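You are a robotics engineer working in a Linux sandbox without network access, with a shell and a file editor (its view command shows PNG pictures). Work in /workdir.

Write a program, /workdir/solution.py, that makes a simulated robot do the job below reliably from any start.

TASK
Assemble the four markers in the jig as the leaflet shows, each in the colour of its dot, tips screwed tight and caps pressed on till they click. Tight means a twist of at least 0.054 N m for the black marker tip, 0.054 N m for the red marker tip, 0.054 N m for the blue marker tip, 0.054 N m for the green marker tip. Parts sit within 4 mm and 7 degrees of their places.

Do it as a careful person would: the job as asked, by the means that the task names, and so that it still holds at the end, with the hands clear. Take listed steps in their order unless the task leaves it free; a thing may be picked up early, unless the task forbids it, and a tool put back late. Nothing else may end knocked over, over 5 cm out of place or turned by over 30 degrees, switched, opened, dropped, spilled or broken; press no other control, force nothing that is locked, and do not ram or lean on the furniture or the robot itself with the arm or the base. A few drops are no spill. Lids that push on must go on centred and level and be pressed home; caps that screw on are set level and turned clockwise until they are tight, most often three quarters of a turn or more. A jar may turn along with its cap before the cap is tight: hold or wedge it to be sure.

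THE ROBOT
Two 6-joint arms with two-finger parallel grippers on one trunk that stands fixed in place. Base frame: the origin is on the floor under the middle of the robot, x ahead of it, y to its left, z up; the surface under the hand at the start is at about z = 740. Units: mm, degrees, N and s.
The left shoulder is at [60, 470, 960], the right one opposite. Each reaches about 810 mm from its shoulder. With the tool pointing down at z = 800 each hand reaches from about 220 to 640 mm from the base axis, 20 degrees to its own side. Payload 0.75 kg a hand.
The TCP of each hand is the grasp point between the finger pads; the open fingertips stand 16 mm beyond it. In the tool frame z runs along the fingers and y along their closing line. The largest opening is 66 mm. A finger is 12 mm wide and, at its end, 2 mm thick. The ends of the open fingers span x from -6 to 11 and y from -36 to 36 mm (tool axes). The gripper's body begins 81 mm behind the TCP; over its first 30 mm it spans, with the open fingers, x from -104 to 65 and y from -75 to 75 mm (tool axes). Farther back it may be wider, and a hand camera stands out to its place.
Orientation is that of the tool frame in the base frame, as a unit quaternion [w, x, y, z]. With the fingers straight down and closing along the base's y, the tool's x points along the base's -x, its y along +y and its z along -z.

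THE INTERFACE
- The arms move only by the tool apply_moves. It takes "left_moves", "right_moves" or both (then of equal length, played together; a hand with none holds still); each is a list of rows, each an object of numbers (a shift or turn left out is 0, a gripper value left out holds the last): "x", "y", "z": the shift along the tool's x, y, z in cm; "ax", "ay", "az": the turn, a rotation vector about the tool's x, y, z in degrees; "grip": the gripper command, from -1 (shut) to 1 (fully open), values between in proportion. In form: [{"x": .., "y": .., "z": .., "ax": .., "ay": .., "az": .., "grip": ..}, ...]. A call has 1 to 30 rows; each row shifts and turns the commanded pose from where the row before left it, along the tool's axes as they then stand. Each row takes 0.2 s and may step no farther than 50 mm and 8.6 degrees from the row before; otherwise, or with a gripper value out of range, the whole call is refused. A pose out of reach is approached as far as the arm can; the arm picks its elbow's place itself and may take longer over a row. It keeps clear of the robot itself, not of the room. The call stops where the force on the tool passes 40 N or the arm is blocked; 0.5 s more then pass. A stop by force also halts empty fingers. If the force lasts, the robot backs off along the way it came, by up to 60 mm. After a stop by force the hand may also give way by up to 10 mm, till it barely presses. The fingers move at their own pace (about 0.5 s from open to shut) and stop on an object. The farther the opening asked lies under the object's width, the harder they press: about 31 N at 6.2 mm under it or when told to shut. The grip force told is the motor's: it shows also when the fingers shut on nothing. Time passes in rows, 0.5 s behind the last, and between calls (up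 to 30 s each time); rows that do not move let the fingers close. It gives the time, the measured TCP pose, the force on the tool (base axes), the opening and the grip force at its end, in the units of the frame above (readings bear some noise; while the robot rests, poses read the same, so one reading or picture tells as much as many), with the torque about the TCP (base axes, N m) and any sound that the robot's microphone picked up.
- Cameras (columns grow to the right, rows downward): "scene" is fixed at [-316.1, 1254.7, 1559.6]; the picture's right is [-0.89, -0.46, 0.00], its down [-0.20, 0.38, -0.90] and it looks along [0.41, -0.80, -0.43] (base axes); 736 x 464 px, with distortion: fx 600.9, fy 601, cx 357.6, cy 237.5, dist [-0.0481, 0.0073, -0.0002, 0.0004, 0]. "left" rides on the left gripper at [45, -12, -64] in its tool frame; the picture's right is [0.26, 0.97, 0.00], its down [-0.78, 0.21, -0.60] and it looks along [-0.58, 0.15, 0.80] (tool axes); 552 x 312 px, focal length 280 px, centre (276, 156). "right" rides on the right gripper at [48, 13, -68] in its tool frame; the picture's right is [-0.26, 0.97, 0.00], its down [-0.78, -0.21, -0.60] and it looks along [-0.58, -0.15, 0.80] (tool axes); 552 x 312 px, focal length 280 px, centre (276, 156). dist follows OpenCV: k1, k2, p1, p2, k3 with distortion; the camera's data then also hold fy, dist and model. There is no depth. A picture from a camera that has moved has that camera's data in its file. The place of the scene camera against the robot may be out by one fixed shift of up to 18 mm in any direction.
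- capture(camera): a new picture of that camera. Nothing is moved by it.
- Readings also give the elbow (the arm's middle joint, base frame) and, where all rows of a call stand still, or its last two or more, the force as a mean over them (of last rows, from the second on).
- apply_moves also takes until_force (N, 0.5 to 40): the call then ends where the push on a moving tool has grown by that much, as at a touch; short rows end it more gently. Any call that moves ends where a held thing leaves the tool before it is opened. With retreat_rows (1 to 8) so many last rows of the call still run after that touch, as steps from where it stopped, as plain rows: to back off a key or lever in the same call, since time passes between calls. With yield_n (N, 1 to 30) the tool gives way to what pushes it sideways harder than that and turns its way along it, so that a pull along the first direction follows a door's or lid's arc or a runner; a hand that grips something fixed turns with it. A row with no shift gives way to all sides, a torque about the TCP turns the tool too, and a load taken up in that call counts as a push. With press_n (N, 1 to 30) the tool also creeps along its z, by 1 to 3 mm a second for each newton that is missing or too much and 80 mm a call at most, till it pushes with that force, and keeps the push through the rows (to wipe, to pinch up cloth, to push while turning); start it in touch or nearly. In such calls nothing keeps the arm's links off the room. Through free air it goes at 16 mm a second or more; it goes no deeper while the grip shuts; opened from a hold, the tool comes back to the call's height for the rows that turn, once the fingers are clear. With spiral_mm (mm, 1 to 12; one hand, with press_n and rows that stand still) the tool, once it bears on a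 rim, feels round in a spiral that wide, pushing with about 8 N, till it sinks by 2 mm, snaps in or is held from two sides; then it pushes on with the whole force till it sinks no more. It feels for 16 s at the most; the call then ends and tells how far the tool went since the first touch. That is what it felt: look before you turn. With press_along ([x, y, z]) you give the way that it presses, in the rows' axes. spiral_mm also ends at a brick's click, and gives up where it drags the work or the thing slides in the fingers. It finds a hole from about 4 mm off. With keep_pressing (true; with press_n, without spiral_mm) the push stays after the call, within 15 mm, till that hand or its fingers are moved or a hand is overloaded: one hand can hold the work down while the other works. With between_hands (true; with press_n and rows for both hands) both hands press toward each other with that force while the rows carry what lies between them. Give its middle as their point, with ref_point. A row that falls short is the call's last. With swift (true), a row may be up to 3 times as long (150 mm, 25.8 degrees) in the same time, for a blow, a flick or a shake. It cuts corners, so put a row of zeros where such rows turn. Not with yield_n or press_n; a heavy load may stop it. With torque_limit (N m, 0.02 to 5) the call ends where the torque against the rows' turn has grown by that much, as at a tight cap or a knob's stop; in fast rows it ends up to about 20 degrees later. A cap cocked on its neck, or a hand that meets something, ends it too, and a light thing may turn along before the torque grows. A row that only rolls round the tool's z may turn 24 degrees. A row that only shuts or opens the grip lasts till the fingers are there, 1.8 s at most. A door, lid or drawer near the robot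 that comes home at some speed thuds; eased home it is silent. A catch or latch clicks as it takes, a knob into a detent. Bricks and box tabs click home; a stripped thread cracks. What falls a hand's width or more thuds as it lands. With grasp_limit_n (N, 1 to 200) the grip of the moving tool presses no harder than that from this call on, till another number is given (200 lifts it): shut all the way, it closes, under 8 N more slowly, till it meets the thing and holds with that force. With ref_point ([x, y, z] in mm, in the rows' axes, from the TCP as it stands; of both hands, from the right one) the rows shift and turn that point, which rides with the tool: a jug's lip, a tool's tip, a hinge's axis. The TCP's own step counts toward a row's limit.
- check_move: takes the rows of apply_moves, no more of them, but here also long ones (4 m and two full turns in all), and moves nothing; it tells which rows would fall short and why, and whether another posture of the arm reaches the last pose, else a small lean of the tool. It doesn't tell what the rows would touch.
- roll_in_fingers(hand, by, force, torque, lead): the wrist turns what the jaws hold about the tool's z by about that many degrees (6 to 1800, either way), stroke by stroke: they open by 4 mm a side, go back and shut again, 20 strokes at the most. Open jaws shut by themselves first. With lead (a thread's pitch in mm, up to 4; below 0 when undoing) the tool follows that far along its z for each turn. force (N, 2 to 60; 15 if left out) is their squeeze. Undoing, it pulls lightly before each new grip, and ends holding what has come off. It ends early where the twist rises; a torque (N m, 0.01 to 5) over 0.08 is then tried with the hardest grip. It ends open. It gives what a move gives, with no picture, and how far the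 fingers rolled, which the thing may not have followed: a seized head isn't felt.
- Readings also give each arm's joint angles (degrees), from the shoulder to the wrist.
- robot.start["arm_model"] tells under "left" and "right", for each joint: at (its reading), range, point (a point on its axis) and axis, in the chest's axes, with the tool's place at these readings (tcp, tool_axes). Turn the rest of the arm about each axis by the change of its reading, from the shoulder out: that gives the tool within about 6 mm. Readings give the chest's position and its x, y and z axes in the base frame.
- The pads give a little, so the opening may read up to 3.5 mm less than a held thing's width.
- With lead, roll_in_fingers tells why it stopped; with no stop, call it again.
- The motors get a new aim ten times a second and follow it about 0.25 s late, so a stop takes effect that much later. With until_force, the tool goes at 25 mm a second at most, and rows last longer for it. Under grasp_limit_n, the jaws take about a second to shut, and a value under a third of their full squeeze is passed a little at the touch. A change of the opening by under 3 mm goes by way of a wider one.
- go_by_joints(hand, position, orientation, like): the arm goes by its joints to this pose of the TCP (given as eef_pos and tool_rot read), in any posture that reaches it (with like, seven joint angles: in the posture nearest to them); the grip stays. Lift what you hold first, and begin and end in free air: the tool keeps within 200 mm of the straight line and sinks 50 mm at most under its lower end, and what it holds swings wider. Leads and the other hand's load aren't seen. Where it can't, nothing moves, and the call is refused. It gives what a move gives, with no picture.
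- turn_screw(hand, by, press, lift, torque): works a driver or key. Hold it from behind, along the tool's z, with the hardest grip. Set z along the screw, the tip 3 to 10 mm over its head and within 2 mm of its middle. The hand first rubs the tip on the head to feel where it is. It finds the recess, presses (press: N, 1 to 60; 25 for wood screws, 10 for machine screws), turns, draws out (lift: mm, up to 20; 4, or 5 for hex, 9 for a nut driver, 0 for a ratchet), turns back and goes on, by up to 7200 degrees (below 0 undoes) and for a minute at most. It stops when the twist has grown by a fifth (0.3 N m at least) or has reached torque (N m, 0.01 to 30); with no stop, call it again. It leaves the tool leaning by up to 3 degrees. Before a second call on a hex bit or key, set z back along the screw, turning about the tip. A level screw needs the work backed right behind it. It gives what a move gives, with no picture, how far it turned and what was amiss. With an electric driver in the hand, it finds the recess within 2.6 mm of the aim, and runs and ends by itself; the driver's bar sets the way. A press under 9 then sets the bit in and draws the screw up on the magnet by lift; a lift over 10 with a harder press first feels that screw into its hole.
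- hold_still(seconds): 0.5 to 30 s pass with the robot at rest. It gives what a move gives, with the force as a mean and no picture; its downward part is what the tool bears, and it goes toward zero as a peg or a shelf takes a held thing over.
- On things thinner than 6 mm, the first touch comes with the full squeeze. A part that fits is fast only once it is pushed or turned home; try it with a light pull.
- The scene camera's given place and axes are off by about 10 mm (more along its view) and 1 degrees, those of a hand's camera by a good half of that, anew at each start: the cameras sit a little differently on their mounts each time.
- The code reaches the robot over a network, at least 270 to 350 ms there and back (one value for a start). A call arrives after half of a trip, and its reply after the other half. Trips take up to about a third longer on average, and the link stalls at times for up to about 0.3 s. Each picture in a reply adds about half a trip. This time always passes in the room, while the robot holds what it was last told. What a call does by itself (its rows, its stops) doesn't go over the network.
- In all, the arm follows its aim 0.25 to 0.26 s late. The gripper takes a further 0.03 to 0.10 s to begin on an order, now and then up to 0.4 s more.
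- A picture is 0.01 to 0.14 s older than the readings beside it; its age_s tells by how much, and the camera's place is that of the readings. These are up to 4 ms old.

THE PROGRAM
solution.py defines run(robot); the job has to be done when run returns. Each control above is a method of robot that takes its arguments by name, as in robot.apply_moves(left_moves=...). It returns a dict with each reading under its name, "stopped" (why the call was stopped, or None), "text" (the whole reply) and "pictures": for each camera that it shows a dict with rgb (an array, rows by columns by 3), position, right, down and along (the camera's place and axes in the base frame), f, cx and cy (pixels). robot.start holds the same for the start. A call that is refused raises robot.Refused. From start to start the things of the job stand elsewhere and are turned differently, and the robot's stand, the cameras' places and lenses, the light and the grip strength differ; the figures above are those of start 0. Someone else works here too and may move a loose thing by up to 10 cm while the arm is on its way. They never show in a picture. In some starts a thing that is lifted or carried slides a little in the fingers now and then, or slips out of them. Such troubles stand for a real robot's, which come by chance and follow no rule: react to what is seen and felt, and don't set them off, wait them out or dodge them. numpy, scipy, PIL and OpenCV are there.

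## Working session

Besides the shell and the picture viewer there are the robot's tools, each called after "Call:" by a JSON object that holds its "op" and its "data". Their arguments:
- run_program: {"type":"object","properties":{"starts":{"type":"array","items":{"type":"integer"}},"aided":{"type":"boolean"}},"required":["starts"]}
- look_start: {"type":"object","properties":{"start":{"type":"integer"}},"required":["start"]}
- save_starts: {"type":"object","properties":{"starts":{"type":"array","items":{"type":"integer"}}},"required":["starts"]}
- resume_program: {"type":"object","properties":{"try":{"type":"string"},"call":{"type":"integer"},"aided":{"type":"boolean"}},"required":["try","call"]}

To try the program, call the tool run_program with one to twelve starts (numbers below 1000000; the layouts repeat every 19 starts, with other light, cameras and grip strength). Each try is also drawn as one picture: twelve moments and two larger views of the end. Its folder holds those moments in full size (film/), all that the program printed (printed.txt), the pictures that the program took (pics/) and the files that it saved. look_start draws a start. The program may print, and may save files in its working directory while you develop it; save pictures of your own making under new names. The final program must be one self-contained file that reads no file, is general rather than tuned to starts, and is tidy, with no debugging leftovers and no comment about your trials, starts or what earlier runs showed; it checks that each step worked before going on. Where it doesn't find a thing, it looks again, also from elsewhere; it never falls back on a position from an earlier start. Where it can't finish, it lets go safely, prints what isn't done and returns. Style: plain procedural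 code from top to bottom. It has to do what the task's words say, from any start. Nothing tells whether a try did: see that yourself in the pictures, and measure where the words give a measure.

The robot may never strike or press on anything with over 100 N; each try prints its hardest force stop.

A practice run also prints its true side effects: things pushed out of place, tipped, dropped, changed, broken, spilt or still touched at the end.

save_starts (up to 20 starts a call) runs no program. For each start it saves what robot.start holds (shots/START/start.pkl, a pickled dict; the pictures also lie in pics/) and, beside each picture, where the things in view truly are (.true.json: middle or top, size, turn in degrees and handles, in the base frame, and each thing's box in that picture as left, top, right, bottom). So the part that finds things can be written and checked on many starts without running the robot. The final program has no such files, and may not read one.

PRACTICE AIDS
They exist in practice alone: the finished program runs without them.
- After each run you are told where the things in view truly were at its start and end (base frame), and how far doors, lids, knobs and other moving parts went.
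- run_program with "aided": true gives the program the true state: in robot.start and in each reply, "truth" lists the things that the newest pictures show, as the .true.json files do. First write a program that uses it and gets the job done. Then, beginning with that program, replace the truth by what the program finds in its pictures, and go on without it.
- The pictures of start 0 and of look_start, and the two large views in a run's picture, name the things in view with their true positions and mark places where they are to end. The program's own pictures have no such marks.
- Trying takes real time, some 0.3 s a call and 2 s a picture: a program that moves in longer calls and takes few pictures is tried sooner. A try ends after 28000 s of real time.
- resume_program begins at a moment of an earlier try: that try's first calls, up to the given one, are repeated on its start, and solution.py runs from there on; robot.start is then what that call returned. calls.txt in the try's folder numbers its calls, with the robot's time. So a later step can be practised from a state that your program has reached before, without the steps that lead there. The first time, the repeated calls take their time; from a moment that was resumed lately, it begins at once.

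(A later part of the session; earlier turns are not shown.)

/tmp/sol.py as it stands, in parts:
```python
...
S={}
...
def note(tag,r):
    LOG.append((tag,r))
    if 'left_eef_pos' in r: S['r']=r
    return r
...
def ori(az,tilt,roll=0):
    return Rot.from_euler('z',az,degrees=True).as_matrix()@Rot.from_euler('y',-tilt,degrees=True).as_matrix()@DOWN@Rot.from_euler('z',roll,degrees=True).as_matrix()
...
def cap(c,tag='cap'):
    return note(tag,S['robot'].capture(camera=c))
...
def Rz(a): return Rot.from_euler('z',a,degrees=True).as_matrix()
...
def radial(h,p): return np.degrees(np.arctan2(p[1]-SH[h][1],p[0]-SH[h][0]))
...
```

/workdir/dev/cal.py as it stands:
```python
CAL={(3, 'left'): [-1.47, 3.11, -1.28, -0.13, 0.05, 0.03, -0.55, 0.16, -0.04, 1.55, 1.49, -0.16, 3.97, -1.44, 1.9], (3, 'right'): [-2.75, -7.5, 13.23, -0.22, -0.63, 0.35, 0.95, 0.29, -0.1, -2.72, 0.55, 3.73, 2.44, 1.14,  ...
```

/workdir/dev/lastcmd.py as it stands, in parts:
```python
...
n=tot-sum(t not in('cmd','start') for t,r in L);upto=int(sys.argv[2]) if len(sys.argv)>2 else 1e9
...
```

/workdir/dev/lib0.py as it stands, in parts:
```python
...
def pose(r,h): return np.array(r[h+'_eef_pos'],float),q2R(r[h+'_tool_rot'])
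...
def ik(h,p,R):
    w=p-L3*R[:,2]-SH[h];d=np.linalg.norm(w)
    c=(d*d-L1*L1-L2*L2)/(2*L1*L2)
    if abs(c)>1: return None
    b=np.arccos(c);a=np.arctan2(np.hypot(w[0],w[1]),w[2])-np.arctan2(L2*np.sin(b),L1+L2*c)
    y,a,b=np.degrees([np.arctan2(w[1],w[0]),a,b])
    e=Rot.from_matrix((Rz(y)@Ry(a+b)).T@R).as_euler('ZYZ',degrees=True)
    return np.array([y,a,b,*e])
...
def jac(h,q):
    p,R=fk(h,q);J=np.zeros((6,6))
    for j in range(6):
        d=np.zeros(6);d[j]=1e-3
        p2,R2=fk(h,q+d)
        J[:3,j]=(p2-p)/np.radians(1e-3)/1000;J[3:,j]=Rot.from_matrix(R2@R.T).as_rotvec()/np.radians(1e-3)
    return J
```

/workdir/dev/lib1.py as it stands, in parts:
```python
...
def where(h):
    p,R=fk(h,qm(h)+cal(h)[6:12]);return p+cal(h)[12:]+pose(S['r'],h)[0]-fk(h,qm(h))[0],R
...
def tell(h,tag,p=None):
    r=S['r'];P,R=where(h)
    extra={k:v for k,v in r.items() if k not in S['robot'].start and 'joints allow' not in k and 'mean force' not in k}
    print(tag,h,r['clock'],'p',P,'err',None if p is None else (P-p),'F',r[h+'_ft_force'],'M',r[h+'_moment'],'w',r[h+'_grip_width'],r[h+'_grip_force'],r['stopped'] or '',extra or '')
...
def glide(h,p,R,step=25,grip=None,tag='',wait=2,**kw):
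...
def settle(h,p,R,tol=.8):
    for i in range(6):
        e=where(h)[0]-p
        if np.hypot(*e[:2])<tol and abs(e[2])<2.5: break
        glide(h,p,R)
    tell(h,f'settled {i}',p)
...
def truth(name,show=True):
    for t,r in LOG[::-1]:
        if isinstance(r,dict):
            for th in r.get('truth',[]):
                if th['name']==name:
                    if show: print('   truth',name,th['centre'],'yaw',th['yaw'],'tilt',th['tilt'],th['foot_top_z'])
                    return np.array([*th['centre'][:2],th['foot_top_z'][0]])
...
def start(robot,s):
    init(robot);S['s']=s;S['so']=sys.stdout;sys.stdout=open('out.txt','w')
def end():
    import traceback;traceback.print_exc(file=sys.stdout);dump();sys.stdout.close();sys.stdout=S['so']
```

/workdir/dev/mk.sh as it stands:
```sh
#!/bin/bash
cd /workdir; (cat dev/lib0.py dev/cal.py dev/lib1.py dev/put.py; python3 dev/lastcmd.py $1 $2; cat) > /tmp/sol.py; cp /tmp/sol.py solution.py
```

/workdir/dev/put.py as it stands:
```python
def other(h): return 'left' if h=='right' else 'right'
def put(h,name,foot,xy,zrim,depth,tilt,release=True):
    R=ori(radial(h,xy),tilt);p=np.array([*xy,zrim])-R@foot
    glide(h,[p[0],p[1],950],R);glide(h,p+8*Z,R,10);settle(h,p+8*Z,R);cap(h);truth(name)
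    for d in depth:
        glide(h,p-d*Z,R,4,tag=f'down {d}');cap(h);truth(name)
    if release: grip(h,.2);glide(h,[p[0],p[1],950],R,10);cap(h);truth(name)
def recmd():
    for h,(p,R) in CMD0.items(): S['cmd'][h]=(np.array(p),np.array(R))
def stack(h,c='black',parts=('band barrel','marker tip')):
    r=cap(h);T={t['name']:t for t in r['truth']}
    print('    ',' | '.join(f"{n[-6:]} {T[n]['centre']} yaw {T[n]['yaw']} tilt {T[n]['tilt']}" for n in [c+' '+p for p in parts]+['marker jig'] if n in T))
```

```bash
cd /workdir; sed "s/ err None//; s/| er jig \[450.0, 10.0, 761.0\] yaw -90.0 tilt 0//; s/\.0\([],  ]\)/\1/g" runs/012_start3/out.txt | cut -c1-180 | paste - - | cut -c1-260
```

```text
     barrel [450, 123, 795] yaw 20 tilt 1 | er tip [449, 123, 864] yaw 93 tilt 1 	turn 40 left 222.1 p [449.9 118.4 857.2] F [1.7, -2.5, 0.1] M [-0.02, -0.1, 0.01] w 19.8 24.1  
     barrel [451, 122, 795] yaw 0 tilt 1 | er tip [450, 123, 864] yaw 53 tilt 1 	turn 80 left 224.9 p [447.9 119.4 856.8] F [3, -1.6, 3.2] M [-0.13, -0.01, 0.06] w 19.8 24.2  
     barrel [451, 122, 795] yaw -5 tilt 0 | er tip [451, 123, 864] yaw 14 tilt 0 	turn 120 left 227.8 p [445.8 121.  856.5] F [-0.2, 0.1, 3.3] M [-0.16, -0.09, 0.08] w 19.8 24.1  
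     barrel [451, 122, 795] yaw -6 tilt 0 | er tip [451, 122, 863] yaw -27 tilt 0 	turn 160 left 230.7 p [446.1 123.1 856.5] F [5.3, -5.2, 2.8] M [0.2, 0.18, 0.01] w 19.8 23.9  
     barrel [451, 122, 795] yaw -12 tilt 1 | er tip [451, 121, 863] yaw -67 tilt 1 	grip left 232.4 p [446.5 122.7 856.5] F [8, -6.8, 0.4] M [0.22, 0.21, 0.03] w 32.9 0  
     barrel [450, 122, 795] yaw -12 tilt 0 | er tip [450, 122, 863] yaw -67 tilt 0 	grip left 249.2 p [448.5 126.  857.1] F [2.5, -1.8, 0] M [0.08, 0.09, -0.06] w 20.1 23.9  
turn -120 left 251.7 p [449.4 125.2 856.9] F [-2.4, 1.4, 0.6] M [-0.02, -0.12, 0.01] w 20.1 23.7  	     barrel [450, 122, 795] yaw -30 tilt 0 | er tip [450, 121, 863] yaw -106 tilt 0 
turn -80 left 254.3 p [450.4 124.6 858.6] F [-7.6, 5.6, 0.2] M [-0.04, -0.02, 0.02] w 20.1 24.3  	     barrel [449, 122, 797] yaw -70 tilt 1 | er tip [449, 122, 865] yaw -146 tilt 1 
turn -40 left 257 p [452.  123.1 861.7] F [-11.2, 9.5, -0.9] M [-0.11, -0.22, -0.05] w 20.1 23.8  	     barrel [450, 123, 800] yaw -110 tilt 1 | er tip [449, 123, 868] yaw 174 tilt 1 
turn 0 left 259.5 p [451.6 120.8 861.6] F [-10.8, 9.2, -0.4] M [-0.21, -0.08, 0.05] w 20.1 24.1  	     barrel [451, 123, 799] yaw -150 tilt 1 | er tip [450, 123, 868] yaw 134 tilt 1 
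turn 40 left 262.8 p [449.9 118.9 861.2] F [-6.6, 5.5, -0.1] M [-0.16, -0.06, 0.04] w 20.1 23.8  	     barrel [451, 122, 799] yaw 170 tilt 0 | er tip [450, 122, 868] yaw 94 tilt 1 
turn 80 left 265.5 p [447.9 118.6 858.2] F [3.5, -3.4, 1.6] M [0.08, 0.2, 0.02] w 20.1 24.4  	     barrel [451, 122, 796] yaw 136 tilt 1 | er tip [450, 121, 864] yaw 53 tilt 1 
turn 120 left 268.4 p [447.  120.2 856.7] F [7.2, -5.6, 5.5] M [0.17, 0.2, 0.03] w 20.1 24.2  	     barrel [451, 122, 795] yaw 120 tilt 1 | er tip [451, 121, 863] yaw 12 tilt 1 
turn 160 left 271.4 p [447.5 122.  856.7] F [4.8, -5, 3.2] M [0, -0.03, 0.01] w 20.1 23.9  	     barrel [451, 122, 795] yaw 119 tilt 1 | er tip [452, 120, 863] yaw -28 tilt 1 
grip left 273.1 p [447.5 122.2 856.7] F [6.6, -4.8, 1.9] M [0.13, 0.16, -0.02] w 33.1 0.1  	     barrel [451, 122, 795] yaw 119 tilt 0 | er tip [451, 122, 863] yaw -28 tilt 0 
grip left 290.1 p [448.3 125.5 854.1] F [1.5, -0.4, 0.4] M [-0.11, -0.16, 0.01] w 20.1 23.8  	turn -120 left 292.6 p [448.9 126.2 854.4] F [-8.2, 6.4, 0.2] M [-0.17, -0.23, 0.01] w 20.1 23.8  
     barrel [449, 123, 795] yaw 96 tilt 0 | er tip [449, 123, 863] yaw -68 tilt 0 	turn -80 left 295.3 p [451.4 124.4 858.3] F [-9.3, 8.9, -1] M [-0.12, -0.22, 0] w 20.1 24.4  
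     barrel [450, 122, 800] yaw 58 tilt 0 | er tip [450, 122, 868] yaw -108 tilt 1 	turn -40 left 298 p [452.3 123.3 860. ] F [-11.6, 9.3, -1.5] M [0.02, -0.07, 0] w 20.1 24.2  
     barrel [451, 122, 801] yaw 18 tilt 0 | er tip [450, 123, 869] yaw -147 tilt 1 	turn 0 left 300.5 p [451.9 120.9 860.6] F [-11.2, 10, -0.2] M [-0.09, -0.01, 0.06] w 20.1 24.3  
     barrel [451, 122, 802] yaw -22 tilt 0 | er tip [451, 122, 869] yaw 173 tilt 0 	turn 40 left 303.8 p [450.6 118.3 860.2] F [-1.8, 1.3, 1.2] M [-0.01, 0.07, 0.01] w 20.1 24.2  
     barrel [451, 122, 801] yaw -61 tilt 1 | er tip [451, 121, 869] yaw 133 tilt 1 	turn 80 left 306.5 p [448.  117.8 858.5] F [4.6, -4.7, 2.4] M [0.21, 0.36, 0.05] w 20.1 24.2  
     barrel [451, 121, 799] yaw -91 tilt 2 | er tip [450, 119, 867] yaw 93 tilt 2 	turn 120 left 309.4 p [446.3 120.  853.7] F [7.9, -8, 4.3] M [0.24, 0.3, 0.07] w 20.1 24  
     barrel [450, 122, 795] yaw -108 tilt 1 | er tip [450, 120, 863] yaw 53 tilt 1 	turn 160 left 312.4 p [446.8 122.3 853.4] F [8.2, -6.7, 4] M [0.23, 0.32, 0.04] w 20.1 24.3  
     barrel [451, 122, 795] yaw -109 tilt 1 | er tip [450, 121, 863] yaw 14 tilt 1 	grip left 314.6 p [447.3 122.  853.3] F [7.4, -6.7, 0.8] M [0.22, 0.17, 0.01] w 33.1 0.1  
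     barrel [451, 122, 795] yaw -110 tilt 0 | er tip [451, 122, 863] yaw 13 tilt 0 	grip left 331.5 p [450.3 124.9 856.1] F [6.8, -6.2, -0.1] M [-0.07, -0.07, -0.01] w 19.8 24  
turn -120 left 334 p [450.9 124.  856.1] F [2.1, -2.6, 1.5] M [0.15, 0.04, 0.01] w 19.8 24.8  	     barrel [451, 122, 795] yaw -113 tilt 1 | er tip [452, 122, 862] yaw -26 tilt 1 
turn -80 left 336.6 p [450.8 123.5 856.1] F [-6.1, 4.9, -0.2] M [-0.15, -0.03, 0.04] w 19.8 24.3  	     barrel [451, 122, 795] yaw -142 tilt 1 | er tip [451, 122, 863] yaw -66 tilt 1 
turn -40 left 339.4 p [452.  122.3 858.8] F [-11.7, 9.7, -0.7] M [-0.21, 0.01, 0.05] w 19.8 24.4  	     barrel [451, 122, 798] yaw 178 tilt 1 | er tip [451, 122, 865] yaw -106 tilt 1 
turn 0 left 342 p [451.5 120.4 858.6] F [-2.2, 2.3, 2] M [0.22, 0.34, 0.01] w 19.8 24  	     barrel [451, 122, 798] yaw 137 tilt 1 | er tip [451, 121, 865] yaw -147 tilt 1 
turn 40 left 345.1 p [450.  118.4 858.1] F [-2.3, 1.7, 1.3] M [0.11, 0.28, 0.03] w 19.8 23.2  	     barrel [451, 121, 797] yaw 98 tilt 2 | er tip [451, 119, 865] yaw 174 tilt 2 
turn 80 left 347.8 p [448.  118.1 856. ] F [1.6, -2.6, 2.1] M [0.04, 0.14, 0.02] w 19.8 24  	     barrel [450, 121, 795] yaw 83 tilt 2 | er tip [450, 119, 862] yaw 134 tilt 2 
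turn 120 left 350.7 p [447.2 119.9 855.6] F [1.2, -0.5, 2.9] M [-0.03, -0.06, 0.03] w 19.8 24.1  	     barrel [451, 121, 795] yaw 83 tilt 2 | er tip [450, 120, 862] yaw 93 tilt 2 
turn 160 left 353.6 p [447.9 121.5 855.2] F [7, -6.1, 4.5] M [0.12, 0.01, 0] w 19.8 23.9  	     barrel [451, 122, 795] yaw 82 tilt 1 | er tip [450, 120, 862] yaw 53 tilt 1 
grip left 355.4 p [447.8 121.7 855.1] F [5.6, -6.5, 1.3] M [0.13, 0.15, 0] w 32.9 0.2  	     barrel [451, 122, 795] yaw 82 tilt 0 | er tip [451, 122, 862] yaw 53 tilt 0 
NoneType: None	
```

```bash
cd /workdir; cat dev/layouts.py | head -30; cat > dev/lay2.py <<'E'
import json,glob,numpy as np
SH=np.array([[60,470],[60,-470.]])
def load(s):
    T={}
    for f in glob.glob(f'/workdir/shots/{s}/pics/*.true.json'):
        d=json.load(open(f));d=d if isinstance(d,list) else d.get('things',d)
        for t in d: T[t['name']]=t
    return T
if __name__=='__main__':
  for s in range(19):
    T=load(s);j=T['marker jig'];a=np.radians(j['yaw'])
    P=[np.array(j['centre'][:2])+(i-1.5)*75*np.array([np.cos(a),np.sin(a)]) for i in range(4)]
    print(s,j['centre'][:2],j['yaw'],' L',[int(np.linalg.norm(p-SH[0])) for p in P],' R',[int(np.linalg.norm(p-SH[1])) for p in P],' parts>600',sorted(int(np.linalg.norm(np.array(t['centre'][:2])-SH,axis=1).min()) for n,t in T.items() if 'jig' not in n and np.linalg.norm(np.array(t['centre'][:2])-SH,axis=1).min()>600))
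E
python3 dev/lay2.py
```

```text
import json,pickle,numpy as np
for s in range(19):
    T={}
    for c in ['scene','left','right']:
        for t in json.load(open(f'shots/{s}/pics/000_{c}.true.json'))['things']:
            T[t['name']]=t
    d=pickle.load(open(f'shots/{s}/start.pkl','rb'))
    print('==',s,d['left_eef_pos'],d['right_eef_pos'],d['chest position'],d['pictures']['scene']['position'],len(T))
    for n in sorted(T,key=lambda n:n.split()[::-1]):
        t=T[n];print('  ',n,t['centre'],t['size'],t['yaw'],t['tilt'],t['foot_top_z'])
0 [450.0, -90.0] -90.0  L [593, 652, 713, 777]  R [628, 571, 519, 472]  parts>600 [642]
1 [450.0, 60.0] -90.0  L [490, 539, 593, 652]  R [751, 688, 628, 571]  parts>600 []
2 [443.0, 121.0] 12.0  L [461, 497, 540, 590]  R [629, 678, 731, 787]  parts>600 [603, 608, 614, 662, 673, 702]
3 [450.0, 10.0] -90.0  L [522, 574, 632, 692]  R [709, 648, 589, 535]  parts>600 [643]
4 [507.0, 83.0] 111.0  L [692, 624, 558, 494]  R [661, 693, 730, 773]  parts>600 [602, 672, 727]
5 [500.0, 10.0] -90.0  L [560, 610, 664, 722]  R [738, 679, 624, 573]  parts>600 [637, 668]
6 [450.0, -40.0] -90.0  L [556, 612, 672, 734]  R [668, 608, 553, 502]  parts>600 [643, 663, 671]
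7 [429.0, 33.0] -87.0  L [487, 542, 602, 665]  R [714, 653, 595, 541]  parts>600 [610, 666, 670, 702]
8 [450.0, -40.0] -90.0  L [556, 612, 672, 734]  R [668, 608, 553, 502]  parts>600 [692]
9 [500.0, 60.0] -90.0  L [531, 576, 627, 683]  R [778, 718, 660, 606]  parts>600 [606, 642, 650, 703]
10 [522.0, -34.0] 10.0  L [630, 664, 704, 750]  R [544, 604, 666, 731]  parts>600 [642]
11 [542.0, -33.0] -100.0  L [636, 675, 719, 768]  R [742, 680, 621, 565]  parts>600 [607, 617, 648]
12 [450.0, -40.0] -90.0  L [556, 612, 672, 734]  R [668, 608, 553, 502]  parts>600 [624, 662, 664, 667]
13 [450.0, -90.0] -90.0  L [593, 652, 713, 777]  R [628, 571, 519, 472]  parts>600 [616, 620, 657, 682]
14 [450.0, -40.0] -90.0  L [556, 612, 672, 734]  R [668, 608, 553, 502]  parts>600 [625, 628]
15 [450.0, -40.0] -90.0  L [556, 612, 672, 734]  R [668, 608, 553, 502]  parts>600 [651, 656]
16 [410.0, -59.0] -157.0  L [664, 642, 628, 623]  R [642, 573, 506, 442]  parts>600 [623]
17 [400.0, 10.0] -90.0  L [486, 542, 602, 665]  R [683, 619, 558, 500]  parts>600 [604, 613, 637]
18 [450.0, -40.0] -90.0  L [556, 612, 672, 734]  R [668, 608, 553, 502]  parts>600 [608, 609, 617, 627, 685]
```

```bash
cd /workdir; cat >> dev/put.py <<'E'
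def raw(h,rows,tag='',**kw):
    r=note('move',S['robot'].apply_moves(**{h+'_moves':rows},**kw))
    if tag: tell(h,tag)
    return r
def stack(h,c='black',parts=('band barrel','marker tip')):
    r=cap(h);T={t['name']:t for t in r['truth']};N=[n for n in [c+' '+p for p in parts] if n in T];rel=''
    if len(N)>1:
        d=T[N[0]]['yaw']-T[N[1]]['yaw'];S['rel']=S.get('rel',d);S['rel']+=(d-S['rel']+60)%360-60;rel=f"REL {S['rel']:.0f}"
    j=T.get('marker jig',{});f=lambda v:' '.join(str(int(x)) for x in v)
    print('    ',' | '.join(f"{n[-3:]} {f(T[n]['centre'])} y{T[n]['yaw']:.0f} t{T[n]['tilt']}" for n in N),'| jig',f(j.get('centre',[])[:2]),j.get('yaw'),rel)
E
dev/mk.sh 010_start3 116 <<'E'
def run(robot):
    start(robot,3);recmd()
    try:
        h='left';stack(h)
        raw(h,[{'grip':0},{'x':.33}]+[{'az':-20}]*8)
        for s in range(4):
            raw(h,[{'grip':-1}])
            for k in range(5):
                r=raw(h,[{}]*(4*(k==0))+[{'az':16}]*4,f'turn {s} {k}',press_n=10,keep_pressing=True);stack(h)
            if s==0: print(r['text'][-700:])
            raw(h,[{'grip':0}]+[{'az':-20}]*16,'back');stack(h)
    finally:
        end()
E
```

```text
(no output)
```

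Call:
{"op": "resume_program", "data": {"try": "010_start3", "call": 116, "aided": true}}

```text
start 3: the program ran to its end; ended at 293 s after 54 calls; force stops 0; side effects: set black barrel is still touched; set black tip is still touched; picture: runs/013_start3/film.png
truly, at the start (base frame, mm): marker jig middle [450.0, 10.0, 761.0], turned -90.0 degrees; black band barrel middle [591.0, 342.0, 779.0], turned 47.0 degrees; black ink core middle [433.0, 349.0, 789.0], turned -94.0 degrees; red band barrel middle [476.0, 374.0, 779.0], turned -110.0 degrees; red ink core middle [427.0, 245.0, 789.0], turned -94.0 degrees; blue band barrel middle [348.0, 178.0, 779.0], turned 29.0 degrees; blue ink core middle [436.0, 401.0, 789.0], turned -94.0 degrees; green band barrel middle [581.0, 281.0, 779.0], turned -43.0 degrees; green ink core middle [430.0, 297.0, 789.0], turned -94.0 degrees; black marker tip middle [551.0, -379.0, 766.0], turned 30.0 degrees; black marker cap middle [536.0, 37.0, 760.0], turned 141.0 degrees; red marker tip middle [283.0, -275.0, 766.0], turned 48.0 degrees; red marker cap middle [509.0, -425.0, 760.0], turned -19.0 degrees; blue marker tip middle [300.0, -326.0, 766.0], turned 117.0 degrees; blue marker cap middle [286.0, -216.0, 760.0], turned -20.0 degrees; green marker tip middle [350.0, -170.0, 766.0], turned 40.0 degrees
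truly, at the end (base frame, mm): marker jig middle [456.0, 8.0, 761.0], turned -92.0 degrees; black band barrel middle [459.0, 121.0, 795.0], turned -101.0 degrees; black ink core middle [459.0, 120.0, 804.0], turned -154.0 degrees; red band barrel middle [476.0, 374.0, 779.0], turned -110.0 degrees; red ink core middle [426.0, 245.0, 789.0], turned -93.0 degrees; blue band barrel middle [348.0, 178.0, 779.0], turned 29.0 degrees; blue ink core middle [435.0, 401.0, 789.0], turned -93.0 degrees; green band barrel middle [581.0, 281.0, 779.0], turned -43.0 degrees; green ink core middle [429.0, 297.0, 789.0], turned -93.0 degrees; black marker tip middle [455.0, 120.0, 864.0], turned -95.0 degrees; black marker cap middle [536.0, 37.0, 760.0], turned 141.0 degrees; red marker cap middle [509.0, -425.0, 760.0], turned -19.0 degrees; blue marker cap middle [286.0, -216.0, 760.0], turned -20.0 degrees; green marker tip middle [350.0, -170.0, 766.0], turned 40.0 degrees; green marker cap middle [315.0, -52.0, 760.0], turned 74.0 degrees; barrel rack middle [401.0, 325.0, 749.0], turned -93.0 degrees
```

```bash
cd /workdir; sed "s/ err None//" runs/013_start3/out.txt | cut -c1-250
```

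```text
     rel 450 123 795 y20 t1 | tip 449 123 864 y93 t1 | jig 450 10 -90.0 REL -73
turn 0 0 left 226.1 p [450.3 119.8 851.3] F [1.5, -1.1, 11.6] M [0.11, 0.34, 0.06] w 19.9 23.9  {'left_still pressing with': 10}
     rel 451 121 795 y18 t3 | tip 451 118 864 y35 t3 | jig 450 10 -90.0 REL -17
turn 0 1 left 228.3 p [450.8 121.1 851.1] F [-1.4, 1.5, 11.2] M [0.28, 0.35, 0.08] w 19.9 23.9  {'left_still pressing with': 10}
     rel 451 122 795 y-1 t2 | tip 452 120 864 y-27 t2 | jig 450 10 -90.0 REL 26
turn 0 2 left 230.4 p [450.  119.9 850.8] F [-3.6, 3.2, 11.6] M [0.27, 0.39, 0.04] w 19.8 24.2  {'left_still pressing with': 10}
     rel 451 121 795 y-38 t3 | tip 452 117 864 y-91 t3 | jig 450 10 -90.0 REL 53
turn 0 3 left 232.7 p [449.6 118.9 851.3] F [-5.0, 4.8, 11.5] M [-0.12, 0.06, 0.18] w 19.9 24.4  {'left_still pressing with': 10}
     rel 451 122 795 y-68 t2 | tip 452 119 863 y-152 t2 | jig 450 10 -90.0 REL 84
turn 0 4 left 234.9 p [450.3 120.3 851.2] F [-4.8, 3.4, 10.8] M [0.28, 0.18, 0.06] w 19.9 24.0  {'left_still pressing with': 10}
     rel 452 121 795 y-121 t4 | tip 454 118 863 y143 t4 | jig 450 10 -90.0 REL 96
15]
left_ft_force: [-4.8, 3.4, 10.8]
left_still pressing with: 10
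left_moment: [0.28, 0.18, 0.06]
left_grip_width: 19.9
left_grip_force: 24.0
left_joint angles: [41.5, 38.9, 0.0, 71.8, 1.5, 66.5, -159.0]
left_elbow: [235.9, 315.0, 1156.1]
right_eef_pos: [403.6, -55.1, 903.7]
right_tool_rot: [0.266, -0.513, 0.798, 0.169]
right_ft_force: [1.7, 2.3, 0.6]
right_moment: [-0.07, 0.11, 0.0]
right_grip_width: 39.8
right_grip_force: 0.2
right_joint angles: [46.3, 21.7, 0.0, 98.9, 25.7, 26.4, -39.1]
right_elbow: [174.9, -350.1, 1217.0]
left joints allow a turn about the tool's z of: [10.0, -330.0]
chest position: [-0.2, 0.1, 959.8]
chest axes: [[1.0, 0.0, 0.0002], [0.0, 1.0, 0.0], [-0.0002, 0.0, 1.0]]
back left 239.7 p [449.4 121.2 839.9] F [-2.5, 2.8, 1.4] M [0.09, 0.07, -0.02] w 32.9 0.1  
     rel 450 123 795 y-120 t0 | tip 450 123 863 y144 t0 | jig 450 10 -90.0 REL 96
turn 1 0 left 243.8 p [447.8 114.2 837.5] F [-12.3, 6.1, 14.3] M [0.1, 0.05, 0.19] w 18.6 23.6  {'left_still pressing with': 10}
     rel 452 122 795 y-142 t3 | tip 455 119 863 y122 t3 | jig 450 10 -90.0 REL 96
turn 1 1 left 245.9 p [446.1 120.  839.5] F [-16.4, 15.1, 18.7] M [-0.14, -0.46, 0.24] w 1.5 10.9  {'left_still pressing with': 10}
     rel 459 121 799 y-149 t12 | tip 473 116 866 y96 t13 | jig 453 10 -90.0 REL 115
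turn 1 2 left 247.4 p [440.8 114.7 838.9] F [-2.6, -1.2, 2.0] M [-0.27, -0.57, 0.12] w 0.0 18.7 stopped in row 1 (left hand): the held thing left the tool; the commanded pose is now the measured one {'stopped in row 1 (left hand)': 'the held thing le
     rel 457 121 798 y-150 t10 | tip 469 117 865 y128 t11 | jig 452 10 -90.0 REL 82
turn 1 3 left 249.6 p [438.9 112.8 837.6] F [-7.8, 1.8, 6.0] M [0.23, 0.02, 0.09] w 0.0 18.5  {'left_still pressing with': 10}
     rel 453 122 796 y-150 t7 | tip 464 121 865 y-68 t14 | jig 450 10 -90.0 REL 278
turn 1 4 left 251.7 p [440.8 108.7 835.1] F [-10.1, 2.4, 4.4] M [0.02, -0.25, 0.06] w 0.0 19.3  {'left_still pressing with': 10}
     rel 452 125 796 y-149 t6 | tip 458 131 864 y115 t10 | jig 450 10 -90.0 REL 456
back left 256.6 p [447.7 115.5 823.7] F [3.0, -3.0, 2.3] M [0.04, -0.04, -0.02] w 33.0 0.1  {'left hand out of reach, approached as far as the arm can': 'row 15 (row 15: joint 6 at its end (1 is at the shoulder); short by 2.0 mm and 9.0 degrees)'}
     rel 450 122 795 y-135 t1 | tip 449 122 864 y85 t1 | jig 450 10 -90.0 REL 500
turn 2 0 left 260.8 p [448.8 114.  822.7] F [-4.9, 2.9, 13.7] M [0.03, -0.02, 0.27] w 18.9 24.5  {'left_still pressing with': 10}
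     rel 451 121 795 y172 t3 | tip 453 118 864 y32 t3 | jig 450 10 -90.0 REL 500
turn 2 1 left 262.9 p [439.4 116.2 822. ] F [-17.5, 12.7, 21.8] M [0.01, -0.54, 0.44] w 13.0 23.5  {'left_still pressing with': 10}
     rel 453 121 796 y165 t6 | tip 460 117 864 y-18 t6 | jig 451 10 -90.0 REL 543
turn 2 2 left 265.1 p [450.1 132.  820.5] F [-7.2, 17.6, 7.0] M [-0.4, 0.17, 0.17] w 9.4 23.7  {'left_still pressing with': 10}
     rel 462 119 796 y163 t5 | tip 464 113 864 y-71 t5 | jig 456 8 -92.0 REL 594
turn 2 3 left 267.2 p [465.2 134.7 820.3] F [2.9, 16.2, 5.5] M [-0.33, 0.4, 0.16] w 9.2 24.0  {'left_still pressing with': 10}
     rel 459 119 796 y170 t6 | tip 454 115 864 y-132 t6 | jig 456 8 -92.0 REL 662
turn 2 4 left 269.4 p [465.3 121.3 823.1] F [7.7, 0.6, 12.2] M [0.56, 0.55, 0.16] w 8.5 23.7  {'left_still pressing with': 10}
     rel 453 122 799 y179 t12 | tip 440 124 865 y169 t12 | jig 454 8 -92.0 REL 730
back left 274.4 p [453.3 118.1 808.5] F [0.4, 2.6, 2.8] M [0.01, -0.24, -0.06] w 33.1 1.3  
     rel 458 121 795 y-158 t3 | tip 454 121 863 y-90 t3 | jig 456 8 -92.0 REL 1012
turn 3 0 left 278.5 p [458.2 122.8 808.2] F [2.1, 6.1, 9.5] M [0.57, 0.07, 0.05] w 20.6 24.0  {'left_still pressing with': 10}
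     rel 459 121 795 y145 t2 | tip 458 124 863 y-149 t3 | jig 456 8 -92.0 REL 1014
turn 3 1 left 280.7 p [458.5 121.8 808.1] F [0.4, 6.8, 9.2] M [0.39, 0.05, 0.11] w 20.6 24.3  {'left_still pressing with': 10}
     rel 459 121 795 y82 t2 | tip 459 123 863 y148 t2 | jig 456 8 -92.0 REL 1014
turn 3 2 left 282.9 p [458.3 121.  807.9] F [-4.1, 11.3, 11.0] M [0.14, -0.13, 0.1] w 20.6 24.2  {'left_still pressing with': 10}
     rel 459 120 795 y18 t2 | tip 457 121 863 y84 t2 | jig 456 8 -92.0 REL 1014
turn 3 3 left 285.1 p [457.5 120.8 807.8] F [-1.5, 6.6, 15.6] M [0.21, 0.06, 0.19] w 20.6 24.6  {'left_still pressing with': 10}
     rel 459 121 795 y-44 t2 | tip 456 122 863 y20 t3 | jig 456 8 -92.0 REL 1016
turn 3 4 left 287.3 p [456.8 122.3 808.1] F [-0.5, 7.3, 9.0] M [0.26, 0.06, 0.14] w 20.6 24.0  {'left_still pressing with': 10}
     rel 459 121 795 y-108 t3 | tip 456 124 863 y-44 t3 | jig 456 8 -92.0 REL 1016
back left 292.0 p [455.6 115.  808.8] F [-2.2, 5.8, 7.7] M [-0.14, -0.23, -0.06] w 33.3 1.7  
     rel 459 121 795 y-101 t3 | tip 455 120 864 y-95 t3 | jig 456 8 -92.0 REL 1074
NoneType: None
```

```bash
cd /workdir; cat > dev/plot.py <<'E'
import cv2,numpy as np
PAL=[(200,0,0),(0,0,220),(0,150,0),(200,0,200),(0,150,200),(90,90,90),(150,150,0)]
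def panel(series,title,W=430,H=320,line=False):
    im=np.full((H,W,3),255,np.uint8);A=np.vstack([np.c_[x,y] for x,y in series if len(x)]);lo=A.min(0);hi=A.max(0);sp=np.maximum(hi-lo,1e-9);lo=lo-.05*sp;hi=hi+.05*sp
    f=lambda x,y:(int(45+(x-lo[0])/(hi[0]-lo[0])*(W-50)),int(H-20-(y-lo[1])/(hi[1]-lo[1])*(H-40)))
    for k in (0,1):
        st=10**np.floor(np.log10(sp[k]/4));st*=[m for m in (1,2,5,10) if sp[k]/(st*m)<9][0]
        for v in np.arange(np.ceil(lo[k]/st),hi[k]/st)*st:
            a,b=(f(v,lo[1]),f(v,hi[1])) if k==0 else (f(lo[0],v),f(hi[0],v))
            cv2.line(im,a,b,(225,225,225));cv2.putText(im,f'{v:g}',(a[0]-10,H-5) if k==0 else (2,a[1]+4),0,.36,(0,0,0))
    for i,(x,y) in enumerate(series):
        P=[f(*p) for p in zip(x,y)]
        for p in P: cv2.circle(im,p,2,PAL[i%7],-1)
        if line and P: cv2.polylines(im,[np.array(P)],False,PAL[i%7])
    cv2.putText(im,title,(50,13),0,.45,(0,0,0));return im
def sheet(ims,cols,f='/workdir/dev/m.png'):
    ims=list(ims)
    while len(ims)%cols: ims.append(np.zeros_like(ims[0]))
    cv2.imwrite(f,np.vstack([np.hstack(ims[i:i+cols]) for i in range(0,len(ims),cols)]))
E
cat > dev/an10.py <<'E'
import sys;sys.path.insert(0,'/workdir/dev')
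from lib0 import *;from plot import *
D=[]
for run in ['007_start3','008_start3','010_start3','012_start3']:
    L=pickle.load(open(f'/workdir/runs/{run}/log.pkl','rb'));X=[]
    for (t0,r),(t,c) in zip(L,L[1:]):
        if t=='cmd' and t0=='move' and not r['stopped']:
            h,pc,Rc=c;q=ik(h,*pose(r,h));qc=ik(h,pc,Rc)
            tau=-jac(h,q).T@np.r_[r[h+'_ft_force'],r[h+'_moment']]
            X.append(np.r_[qc-q,tau])
    X=np.array(X);D.append(X[abs(X[:,:6]).max(1)<6])
sheet([panel([(X[:,j],X[:,6+j]) for X in D],f'joint {j}: torque vs cmd-q') for j in range(6)],3)
E
python3 dev/an10.py
```

```text
(no output)
```

View /workdir/dev/m.png

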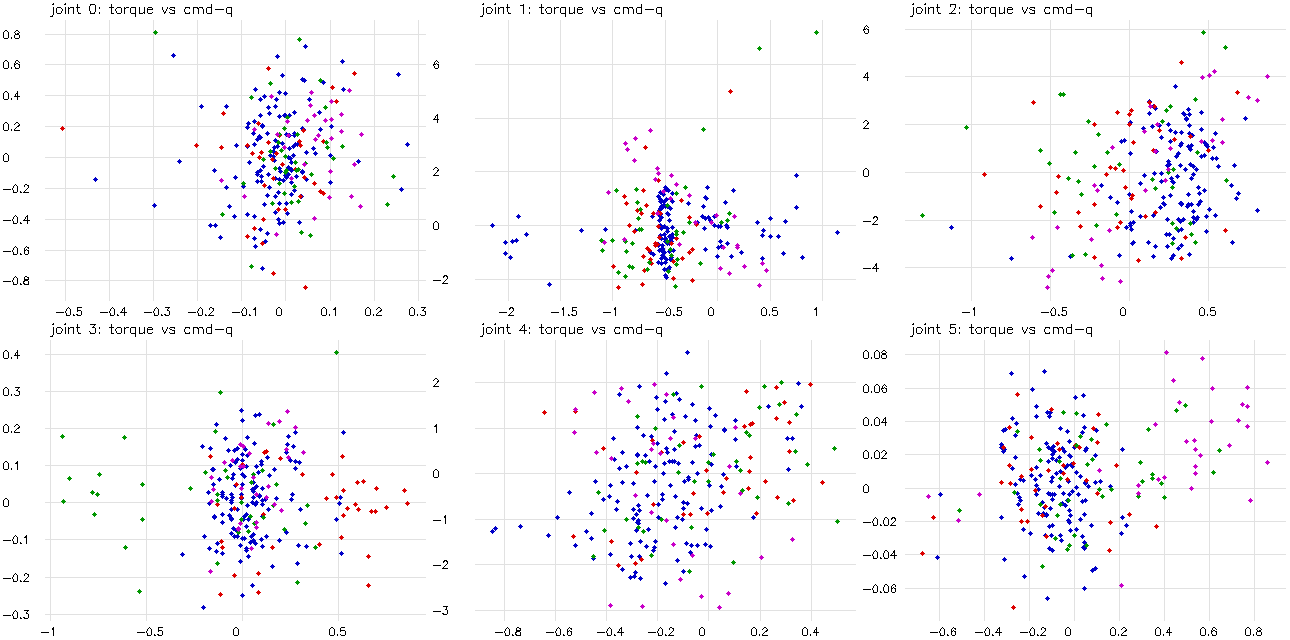

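```bash
cd /workdir; cat >> dev/put.py <<'E'
def shift(h,d):
    v=where(h)[1].T@np.array(d,float)/10;return dict(x=float(v[0]),y=float(v[1]),z=float(v[2]))
def brief(h,tag):
    r=S['r'];print(tag,r['clock'],where(h)[0],'F',r[h+'_ft_force'],'Mz',r[h+'_moment'][2],'w',r[h+'_grip_width'],r['stopped'] or '',r.get('sound',''),end='')
E
dev/mk.sh 010_start3 116 <<'E'
def run(robot):
    start(robot,3);recmd()
    try:
        h='left';stack(h);R0=where(h)[1];c=np.array([450.2,122.5,858])
        raw(h,[{'grip':0}]+[{'az':-20}]*8);S['cmd'][h]=(S['cmd'][h][0],S['cmd'][h][1]@Rz(-160))
        R=ori(radial(h,c),0,-160);glide(h,c+5*Z,R);glide(h,c,R);settle(h,c,R)
        for s,N in enumerate([2,2,5,5]):
            raw(h,[{'grip':-1}]);brief(h,'shut');stack(h)
            for k in range(8):
                e=(c-truth('black marker tip',False))*[.6,.6,0]
                r=raw(h,[shift(h,e)]+[{}]*(8*(k==0))+[{'az':10}]*4,press_n=N,keep_pressing=True);brief(h,f'N{N} {k}');stack(h)
            raw(h,[{'z':-N*.1},{'grip':0}]+[{'az':-20}]*16);brief(h,'back');stack(h)
            e=c-where(h)[0];raw(h,[shift(h,e*[1,1,0]),{'z':-1.2-e[2]/10},{},{},{'z':1.2}])
    finally:
        end()
E
```

```text
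(no output)
```

Call:
{"op": "resume_program", "data": {"try": "010_start3", "call": 116, "aided": true}}

```text
start 3: the program ran to its end; ended at 348 s after 91 calls; force stops 0; side effects: none; picture: runs/014_start3/film.png
truly, at the start (base frame, mm): marker jig middle [450.0, 10.0, 761.0], turned -90.0 degrees; black band barrel middle [591.0, 342.0, 779.0], turned 47.0 degrees; black ink core middle [433.0, 349.0, 789.0], turned -94.0 degrees; red band barrel middle [476.0, 374.0, 779.0], turned -110.0 degrees; red ink core middle [427.0, 245.0, 789.0], turned -94.0 degrees; blue band barrel middle [348.0, 178.0, 779.0], turned 29.0 degrees; blue ink core middle [436.0, 401.0, 789.0], turned -94.0 degrees; green band barrel middle [581.0, 281.0, 779.0], turned -43.0 degrees; green ink core middle [430.0, 297.0, 789.0], turned -94.0 degrees; black marker tip middle [551.0, -379.0, 766.0], turned 30.0 degrees; black marker cap middle [536.0, 37.0, 760.0], turned 141.0 degrees; red marker tip middle [283.0, -275.0, 766.0], turned 48.0 degrees; red marker cap middle [509.0, -425.0, 760.0], turned -19.0 degrees; blue marker tip middle [300.0, -326.0, 766.0], turned 117.0 degrees; blue marker cap middle [286.0, -216.0, 760.0], turned -20.0 degrees; green marker tip middle [350.0, -170.0, 766.0], turned 40.0 degrees
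truly, at the end (base frame, mm): marker jig middle [450.0, 10.0, 761.0], turned -90.0 degrees; black band barrel middle [450.0, 123.0, 795.0], turned -1.0 degrees; red band barrel middle [476.0, 374.0, 779.0], turned -110.0 degrees; red ink core middle [426.0, 245.0, 789.0], turned -93.0 degrees; blue band barrel middle [348.0, 178.0, 779.0], turned 29.0 degrees; blue ink core middle [435.0, 401.0, 789.0], turned -93.0 degrees; green band barrel middle [581.0, 281.0, 779.0], turned -43.0 degrees; green ink core middle [429.0, 297.0, 789.0], turned -93.0 degrees; black marker tip middle [450.0, 123.0, 860.0], turned -99.0 degrees; black marker cap middle [536.0, 37.0, 760.0], turned 141.0 degrees; red marker cap middle [509.0, -425.0, 760.0], turned -19.0 degrees; blue marker cap middle [286.0, -216.0, 760.0], turned -20.0 degrees; green marker tip middle [350.0, -170.0, 766.0], turned 40.0 degrees; green marker cap middle [315.0, -52.0, 760.0], turned 74.0 degrees; barrel rack middle [401.0, 325.0, 749.0], turned -93.0 degrees; marker leaflet middle [695.0, 7.0, 873.0], turned -95.0 degrees
```

```bash
cd /workdir; sed "s/ err None//" runs/014_start3/out.txt | cut -c1-250
```

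```text
     rel 450 123 795 y20 t1 | tip 449 123 864 y93 t1 | jig 450 10 -90.0 REL -73
settled 3 left 230.5 p [450.3 122.5 856.9] err [ 0.1  0.  -1.1] F [1.8, -2.1, -0.8] M [-0.17, -0.15, 0.04] w 32.9 0.1  
shut 231.8 [450.1 122.5 856.8] F [3.8, -3.7, -0.3] Mz 0.0 w 19.9       rel 450 123 795 y21 t0 | tip 451 123 864 y95 t0 | jig 450 10 -90.0 REL -74
N2 0 235.9 [449.3 119.6 856.4] F [3.8, -3.8, 5.0] Mz 0.08 w 19.8       rel 451 122 795 y22 t1 | tip 450 120 864 y57 t2 | jig 450 10 -90.0 REL -35
N2 1 238.2 [448.2 121.  856.5] F [0.5, -0.3, 2.7] Mz 0.02 w 19.8       rel 451 122 795 y21 t1 | tip 450 121 863 y17 t1 | jig 450 10 -90.0 REL 4
N2 2 240.7 [449.3 122.  855.7] F [3.5, -4.6, 6.7] Mz 0.06 w 19.8       rel 451 122 795 y21 t1 | tip 452 121 863 y-22 t1 | jig 450 10 -90.0 REL 43
N2 3 243.0 [448.8 122.6 855.4] F [5.5, -5.1, 4.0] Mz 0.07 w 19.6       rel 451 122 795 y19 t1 | tip 451 121 863 y-61 t1 | jig 450 10 -90.0 REL 80
N2 4 245.3 [448.5 123.  855.1] F [6.3, -6.5, 5.7] Mz 0.02 w 19.6       rel 450 122 795 y18 t1 | tip 449 121 863 y-101 t1 | jig 450 10 -90.0 REL 119
N2 5 247.7 [449.3 124.2 855. ] F [4.5, -4.9, 4.3] Mz 0.01 w 19.6       rel 450 123 795 y17 t1 | tip 449 122 863 y-141 t1 | jig 450 10 -90.0 REL 158
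N2 6 250.2 [449.6 124.7 855. ] F [5.1, -5.3, 4.5] Mz 0.01 w 19.6       rel 450 123 795 y16 t1 | tip 449 124 863 y179 t1 | jig 450 10 -90.0 REL 197
N2 7 252.5 [449.6 124.3 855. ] F [-2.8, 2.6, 4.1] Mz 0.04 w 19.6       rel 450 123 795 y4 t1 | tip 449 125 863 y139 t1 | jig 450 10 -90.0 REL 225
back 257.7 [450.2 125.3 852.8] F [0.2, -0.3, 2.8] Mz 0.0 w 32.7       rel 451 123 795 y4 t0 | tip 451 123 863 y140 t0 | jig 450 10 -90.0 REL 224
shut 261.3 [451.9 123.3 858.7] F [6.2, -5.0, 6.6] Mz -0.01 w 19.9       rel 451 123 795 y3 t1 | tip 453 123 863 y138 t1 | jig 450 10 -90.0 REL 225
N2 0 265.3 [449.9 122.5 858.5] F [0.7, -1.7, 3.5] Mz 0.05 w 19.9       rel 451 123 795 y-1 t0 | tip 451 123 862 y99 t0 | jig 450 10 -90.0 REL 260
N2 1 267.6 [449.4 122.3 858. ] F [2.3, -1.8, 5.6] Mz -0.01 w 19.8       rel 451 122 795 y-1 t0 | tip 451 122 862 y58 t0 | jig 450 10 -90.0 REL 301
N2 2 269.9 [449.2 122.9 857.6] F [4.5, -2.3, 5.1] Mz 0.01 w 19.6       rel 451 122 795 y-1 t0 | tip 451 123 862 y18 t0 | jig 450 10 -90.0 REL 341
N2 3 272.2 [449.1 122.9 857.3] F [2.4, -2.2, 4.1] Mz -0.01 w 19.6       rel 451 122 795 y-2 t0 | tip 451 122 862 y-23 t0 | jig 450 10 -90.0 REL 381
N2 4 274.5 [449.  122.9 857.1] F [4.2, -4.3, 5.7] Mz 0.03 w 19.6       rel 451 122 795 y-3 t1 | tip 450 121 862 y-62 t1 | jig 450 10 -90.0 REL 419
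N2 5 276.9 [448.6 122.8 857.1] F [8.6, -7.8, 6.7] Mz 0.02 w 19.6       rel 450 122 795 y-4 t1 | tip 449 122 861 y-103 t1 | jig 450 10 -90.0 REL 459
N2 6 279.2 [448.3 122.9 857.1] F [4.7, -5.4, 4.9] Mz 0.02 w 19.6       rel 450 122 795 y-5 t1 | tip 448 122 861 y-143 t1 | jig 450 10 -90.0 REL 498
N2 7 281.4 [448.8 123.  857. ] F [2.5, -2.4, 5.3] Mz 0.05 w 19.6       rel 450 122 795 y-6 t1 | tip 449 123 861 y177 t1 | jig 450 10 -90.0 REL 537
back 287.0 [449.7 123.6 856.5] F [3.9, -3.1, 1.8] Mz 0.03 w 33.8       rel 451 122 795 y-5 t0 | tip 451 122 861 y177 t0 | jig 450 10 -90.0 REL 538
shut 290.6 [450.2 124.4 859.2] F [-8.8, 7.6, 0.2] Mz -0.07 w 20.2       rel 450 123 795 y-6 t1 | tip 452 124 861 y176 t1 | jig 450 10 -90.0 REL 538
N5 0 294.6 [450.7 120.8 858.3] F [-5.6, 3.8, 5.9] Mz 0.05 w 20.4       rel 451 122 795 y-6 t2 | tip 452 120 861 y137 t2 | jig 450 10 -90.0 REL 577
N5 1 296.8 [450.2 122.2 857.8] F [7.3, -6.2, 9.6] Mz 0.04 w 20.4       rel 451 122 795 y-7 t1 | tip 451 121 861 y97 t1 | jig 450 10 -90.0 REL 616
N5 2 299.1 [450.1 123.2 857.5] F [8.3, -8.2, 9.5] Mz 0.03 w 20.2       rel 451 123 795 y-8 t0 | tip 451 122 861 y56 t0 | jig 450 10 -90.0 REL 656
N5 3 301.5 [449.6 123.1 857.4] F [7.4, -6.6, 7.5] Mz 0.05 w 20.2       rel 451 123 795 y-9 t0 | tip 450 122 860 y16 t0 | jig 450 10 -90.0 REL 695
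N5 4 303.9 [449.1 123.3 857.1] F [6.4, -5.8, 9.3] Mz 0.01 w 20.2       rel 450 123 795 y-10 t1 | tip 450 123 860 y-24 t1 | jig 450 10 -90.0 REL 734
N5 5 306.2 [449.2 123.8 856.7] F [3.4, -4.2, 9.1] Mz 0.01 w 20.2       rel 450 123 795 y-10 t0 | tip 450 123 860 y-64 t1 | jig 450 10 -90.0 REL 774
N5 6 308.5 [449.1 123.9 856.6] F [1.0, -0.9, 5.1] Mz 0.02 w 20.2       rel 451 123 795 y-22 t0 | tip 450 123 860 y-104 t1 | jig 450 10 -90.0 REL 802
N5 7 311.0 [449.6 123.6 856.5] F [-0.5, -0.9, 7.0] Mz 0.06 w 20.2       rel 451 123 795 y-57 t0 | tip 450 123 860 y-144 t0 | jig 450 10 -90.0 REL 807
back 315.9 [449.1 125.7 855.4] F [3.8, -4.3, 2.2] Mz -0.01 w 33.3       rel 451 123 795 y-58 t0 | tip 451 123 860 y-144 t0 | jig 450 10 -90.0 REL 806
shut 319.6 [451.5 122.7 861.1] F [-1.3, 2.3, 3.5] Mz 0.0 w 20.1       rel 451 123 795 y-58 t1 | tip 452 123 860 y-144 t1 | jig 450 10 -90.0 REL 806
N5 0 323.6 [450.1 120.4 860.7] F [-4.8, 3.8, 6.6] Mz 0.11 w 20.1       rel 451 122 795 y-92 t2 | tip 451 120 860 y177 t2 | jig 450 10 -90.0 REL 811
N5 1 325.9 [449.6 121.4 860.3] F [2.8, -1.8, 7.3] Mz 0.07 w 20.1       rel 451 122 795 y-124 t1 | tip 451 121 860 y139 t1 | jig 450 10 -90.0 REL 817
N5 2 328.3 [449.2 121.9 860.2] F [8.1, -7.9, 7.6] Mz 0.1 w 20.1       rel 451 122 795 y-163 t1 | tip 451 121 860 y99 t1 | jig 450 10 -90.0 REL 818
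N5 3 330.6 [448.7 122.5 859.9] F [7.6, -7.4, 7.4] Mz 0.09 w 19.9       rel 451 122 795 y157 t1 | tip 450 121 860 y60 t1 | jig 450 10 -90.0 REL 817
N5 4 333.0 [448.5 122.8 859.8] F [6.9, -8.4, 8.3] Mz 0.02 w 19.9       rel 450 122 795 y118 t1 | tip 449 121 860 y20 t1 | jig 450 10 -90.0 REL 818
N5 5 335.3 [449.2 124.4 859.9] F [7.2, -6.9, 8.8] Mz 0.05 w 19.9       rel 450 122 795 y78 t1 | tip 449 123 860 y-19 t1 | jig 450 10 -90.0 REL 817
N5 6 337.7 [449.4 124.9 859.9] F [2.3, -3.7, 6.8] Mz 0.01 w 19.9       rel 449 123 795 y38 t1 | tip 449 124 860 y-59 t1 | jig 450 10 -90.0 REL 817
N5 7 340.0 [449.5 124.2 859.9] F [-1.9, 0.6, 6.9] Mz 0.05 w 19.9       rel 450 123 795 y-1 t0 | tip 450 124 860 y-99 t0 | jig 450 10 -90.0 REL 818
back 345.1 [449.5 126.1 858.5] F [-3.6, 3.7, 0.4] Mz 0.05 w 32.9       rel 450 123 795 y-1 t0 | tip 450 123 860 y-99 t0 | jig 450 10 -90.0 REL 818
NoneType: None
```

```bash
cd /workdir; dev/mk.sh 014_start3 <<'E'
def run(robot):
    start(robot,3);recmd()
    try:
        h='left';S['rel']=818;stack(h);c=np.array([450.2,122.5,854])
        M=[raw(h,[{'az':5}])[h+'_moment'][2] for k in range(16)];print('free',M,np.mean(M))
        M=[note('hold',robot.hold_still(seconds=1))[h+'_moment'][2] for k in range(8)];print('still',M,np.mean(M));print(S['r']['text'][:400])
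        raw(h,[{'az':-20}]*4)
        for Ns in ([5,10,15,20],[10,20,25,30]):
            e=c-where(h)[0];raw(h,[shift(h,e*[1,1,0]),{'z':-e[2]/10},{},{}])
            raw(h,[{'grip':-1}]);brief(h,'shut');stack(h)
            for N in Ns:
              M=[]
              for k in range(3):
                e=(c-truth('black marker tip',False))*[.8,.8,0]
                r=raw(h,[shift(h,e)]+[{}]*(8*(k==0))+[{'az':5}],press_n=N,keep_pressing=True)
                M+=[raw(h,[{'az':5}],press_n=N,keep_pressing=True)[h+'_moment'][2] for j in range(4)]
                brief(h,f'N{N} {k}');stack(h)
              print('   M',M,np.mean(M))
            raw(h,[{}]*10,press_n=2,keep_pressing=True)
            raw(h,[{'z':-.3},{'grip':0}]+[{'az':-20}]*15);brief(h,'back');stack(h)
    finally:
        end()
E
tail -1 runs/014_start3/calls.txt
```

```text
207 347.4 s apply_moves
```

Call:
{"op": "resume_program", "data": {"try": "014_start3", "call": 206, "aided": true}}

```text
start 3: the program ran to its end; ended at 558 s after 182 calls; force stops 0; side effects: set black tip is still touched; picture: runs/015_start3/film.png
truly, at the start (base frame, mm): marker jig middle [450.0, 10.0, 761.0], turned -90.0 degrees; black band barrel middle [591.0, 342.0, 779.0], turned 47.0 degrees; black ink core middle [433.0, 349.0, 789.0], turned -94.0 degrees; red band barrel middle [476.0, 374.0, 779.0], turned -110.0 degrees; red ink core middle [427.0, 245.0, 789.0], turned -94.0 degrees; blue band barrel middle [348.0, 178.0, 779.0], turned 29.0 degrees; blue ink core middle [436.0, 401.0, 789.0], turned -94.0 degrees; green band barrel middle [581.0, 281.0, 779.0], turned -43.0 degrees; green ink core middle [430.0, 297.0, 789.0], turned -94.0 degrees; black marker tip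 middle [551.0, -379.0, 766.0], turned 30.0 degrees; black marker cap middle [536.0, 37.0, 760.0], turned 141.0 degrees; red marker tip middle [283.0, -275.0, 766.0], turned 48.0 degrees; red marker cap middle [509.0, -425.0, 760.0], turned -19.0 degrees; blue marker tip middle [300.0, -326.0, 766.0], turned 117.0 degrees; blue marker cap middle [286.0, -216.0, 760.0], turned -20.0 degrees; green marker tip middle [350.0, -170.0, 766.0], turned 40.0 degrees
truly, at the end (base frame, mm): marker jig middle [442.0, 32.0, 761.0], turned -85.0 degrees; black band barrel middle [433.0, 141.0, 796.0], turned 124.0 degrees; red band barrel middle [476.0, 374.0, 779.0], turned -110.0 degrees; red ink core middle [426.0, 245.0, 789.0], turned -93.0 degrees; blue band barrel middle [348.0, 178.0, 779.0], turned 29.0 degrees; blue ink core middle [435.0, 401.0, 789.0], turned -93.0 degrees; green band barrel middle [581.0, 281.0, 779.0], turned -43.0 degrees; green ink core middle [429.0, 297.0, 789.0], turned -93.0 degrees; black marker tip middle [434.0, 131.0, 860.0], turned 20.0 degrees; black marker cap middle [536.0, 37.0, 760.0], turned 141.0 degrees; red marker cap middle [509.0, -425.0, 760.0], turned -19.0 degrees; blue marker cap middle [286.0, -216.0, 760.0], turned -20.0 degrees; green marker tip middle [350.0, -170.0, 766.0], turned 40.0 degrees; green marker cap middle [315.0, -52.0, 760.0], turned 74.0 degrees; barrel rack middle [401.0, 325.0, 749.0], turned -93.0 degrees; marker leaflet middle [695.0, 7.0, 873.0], turned -95.0 degrees
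```

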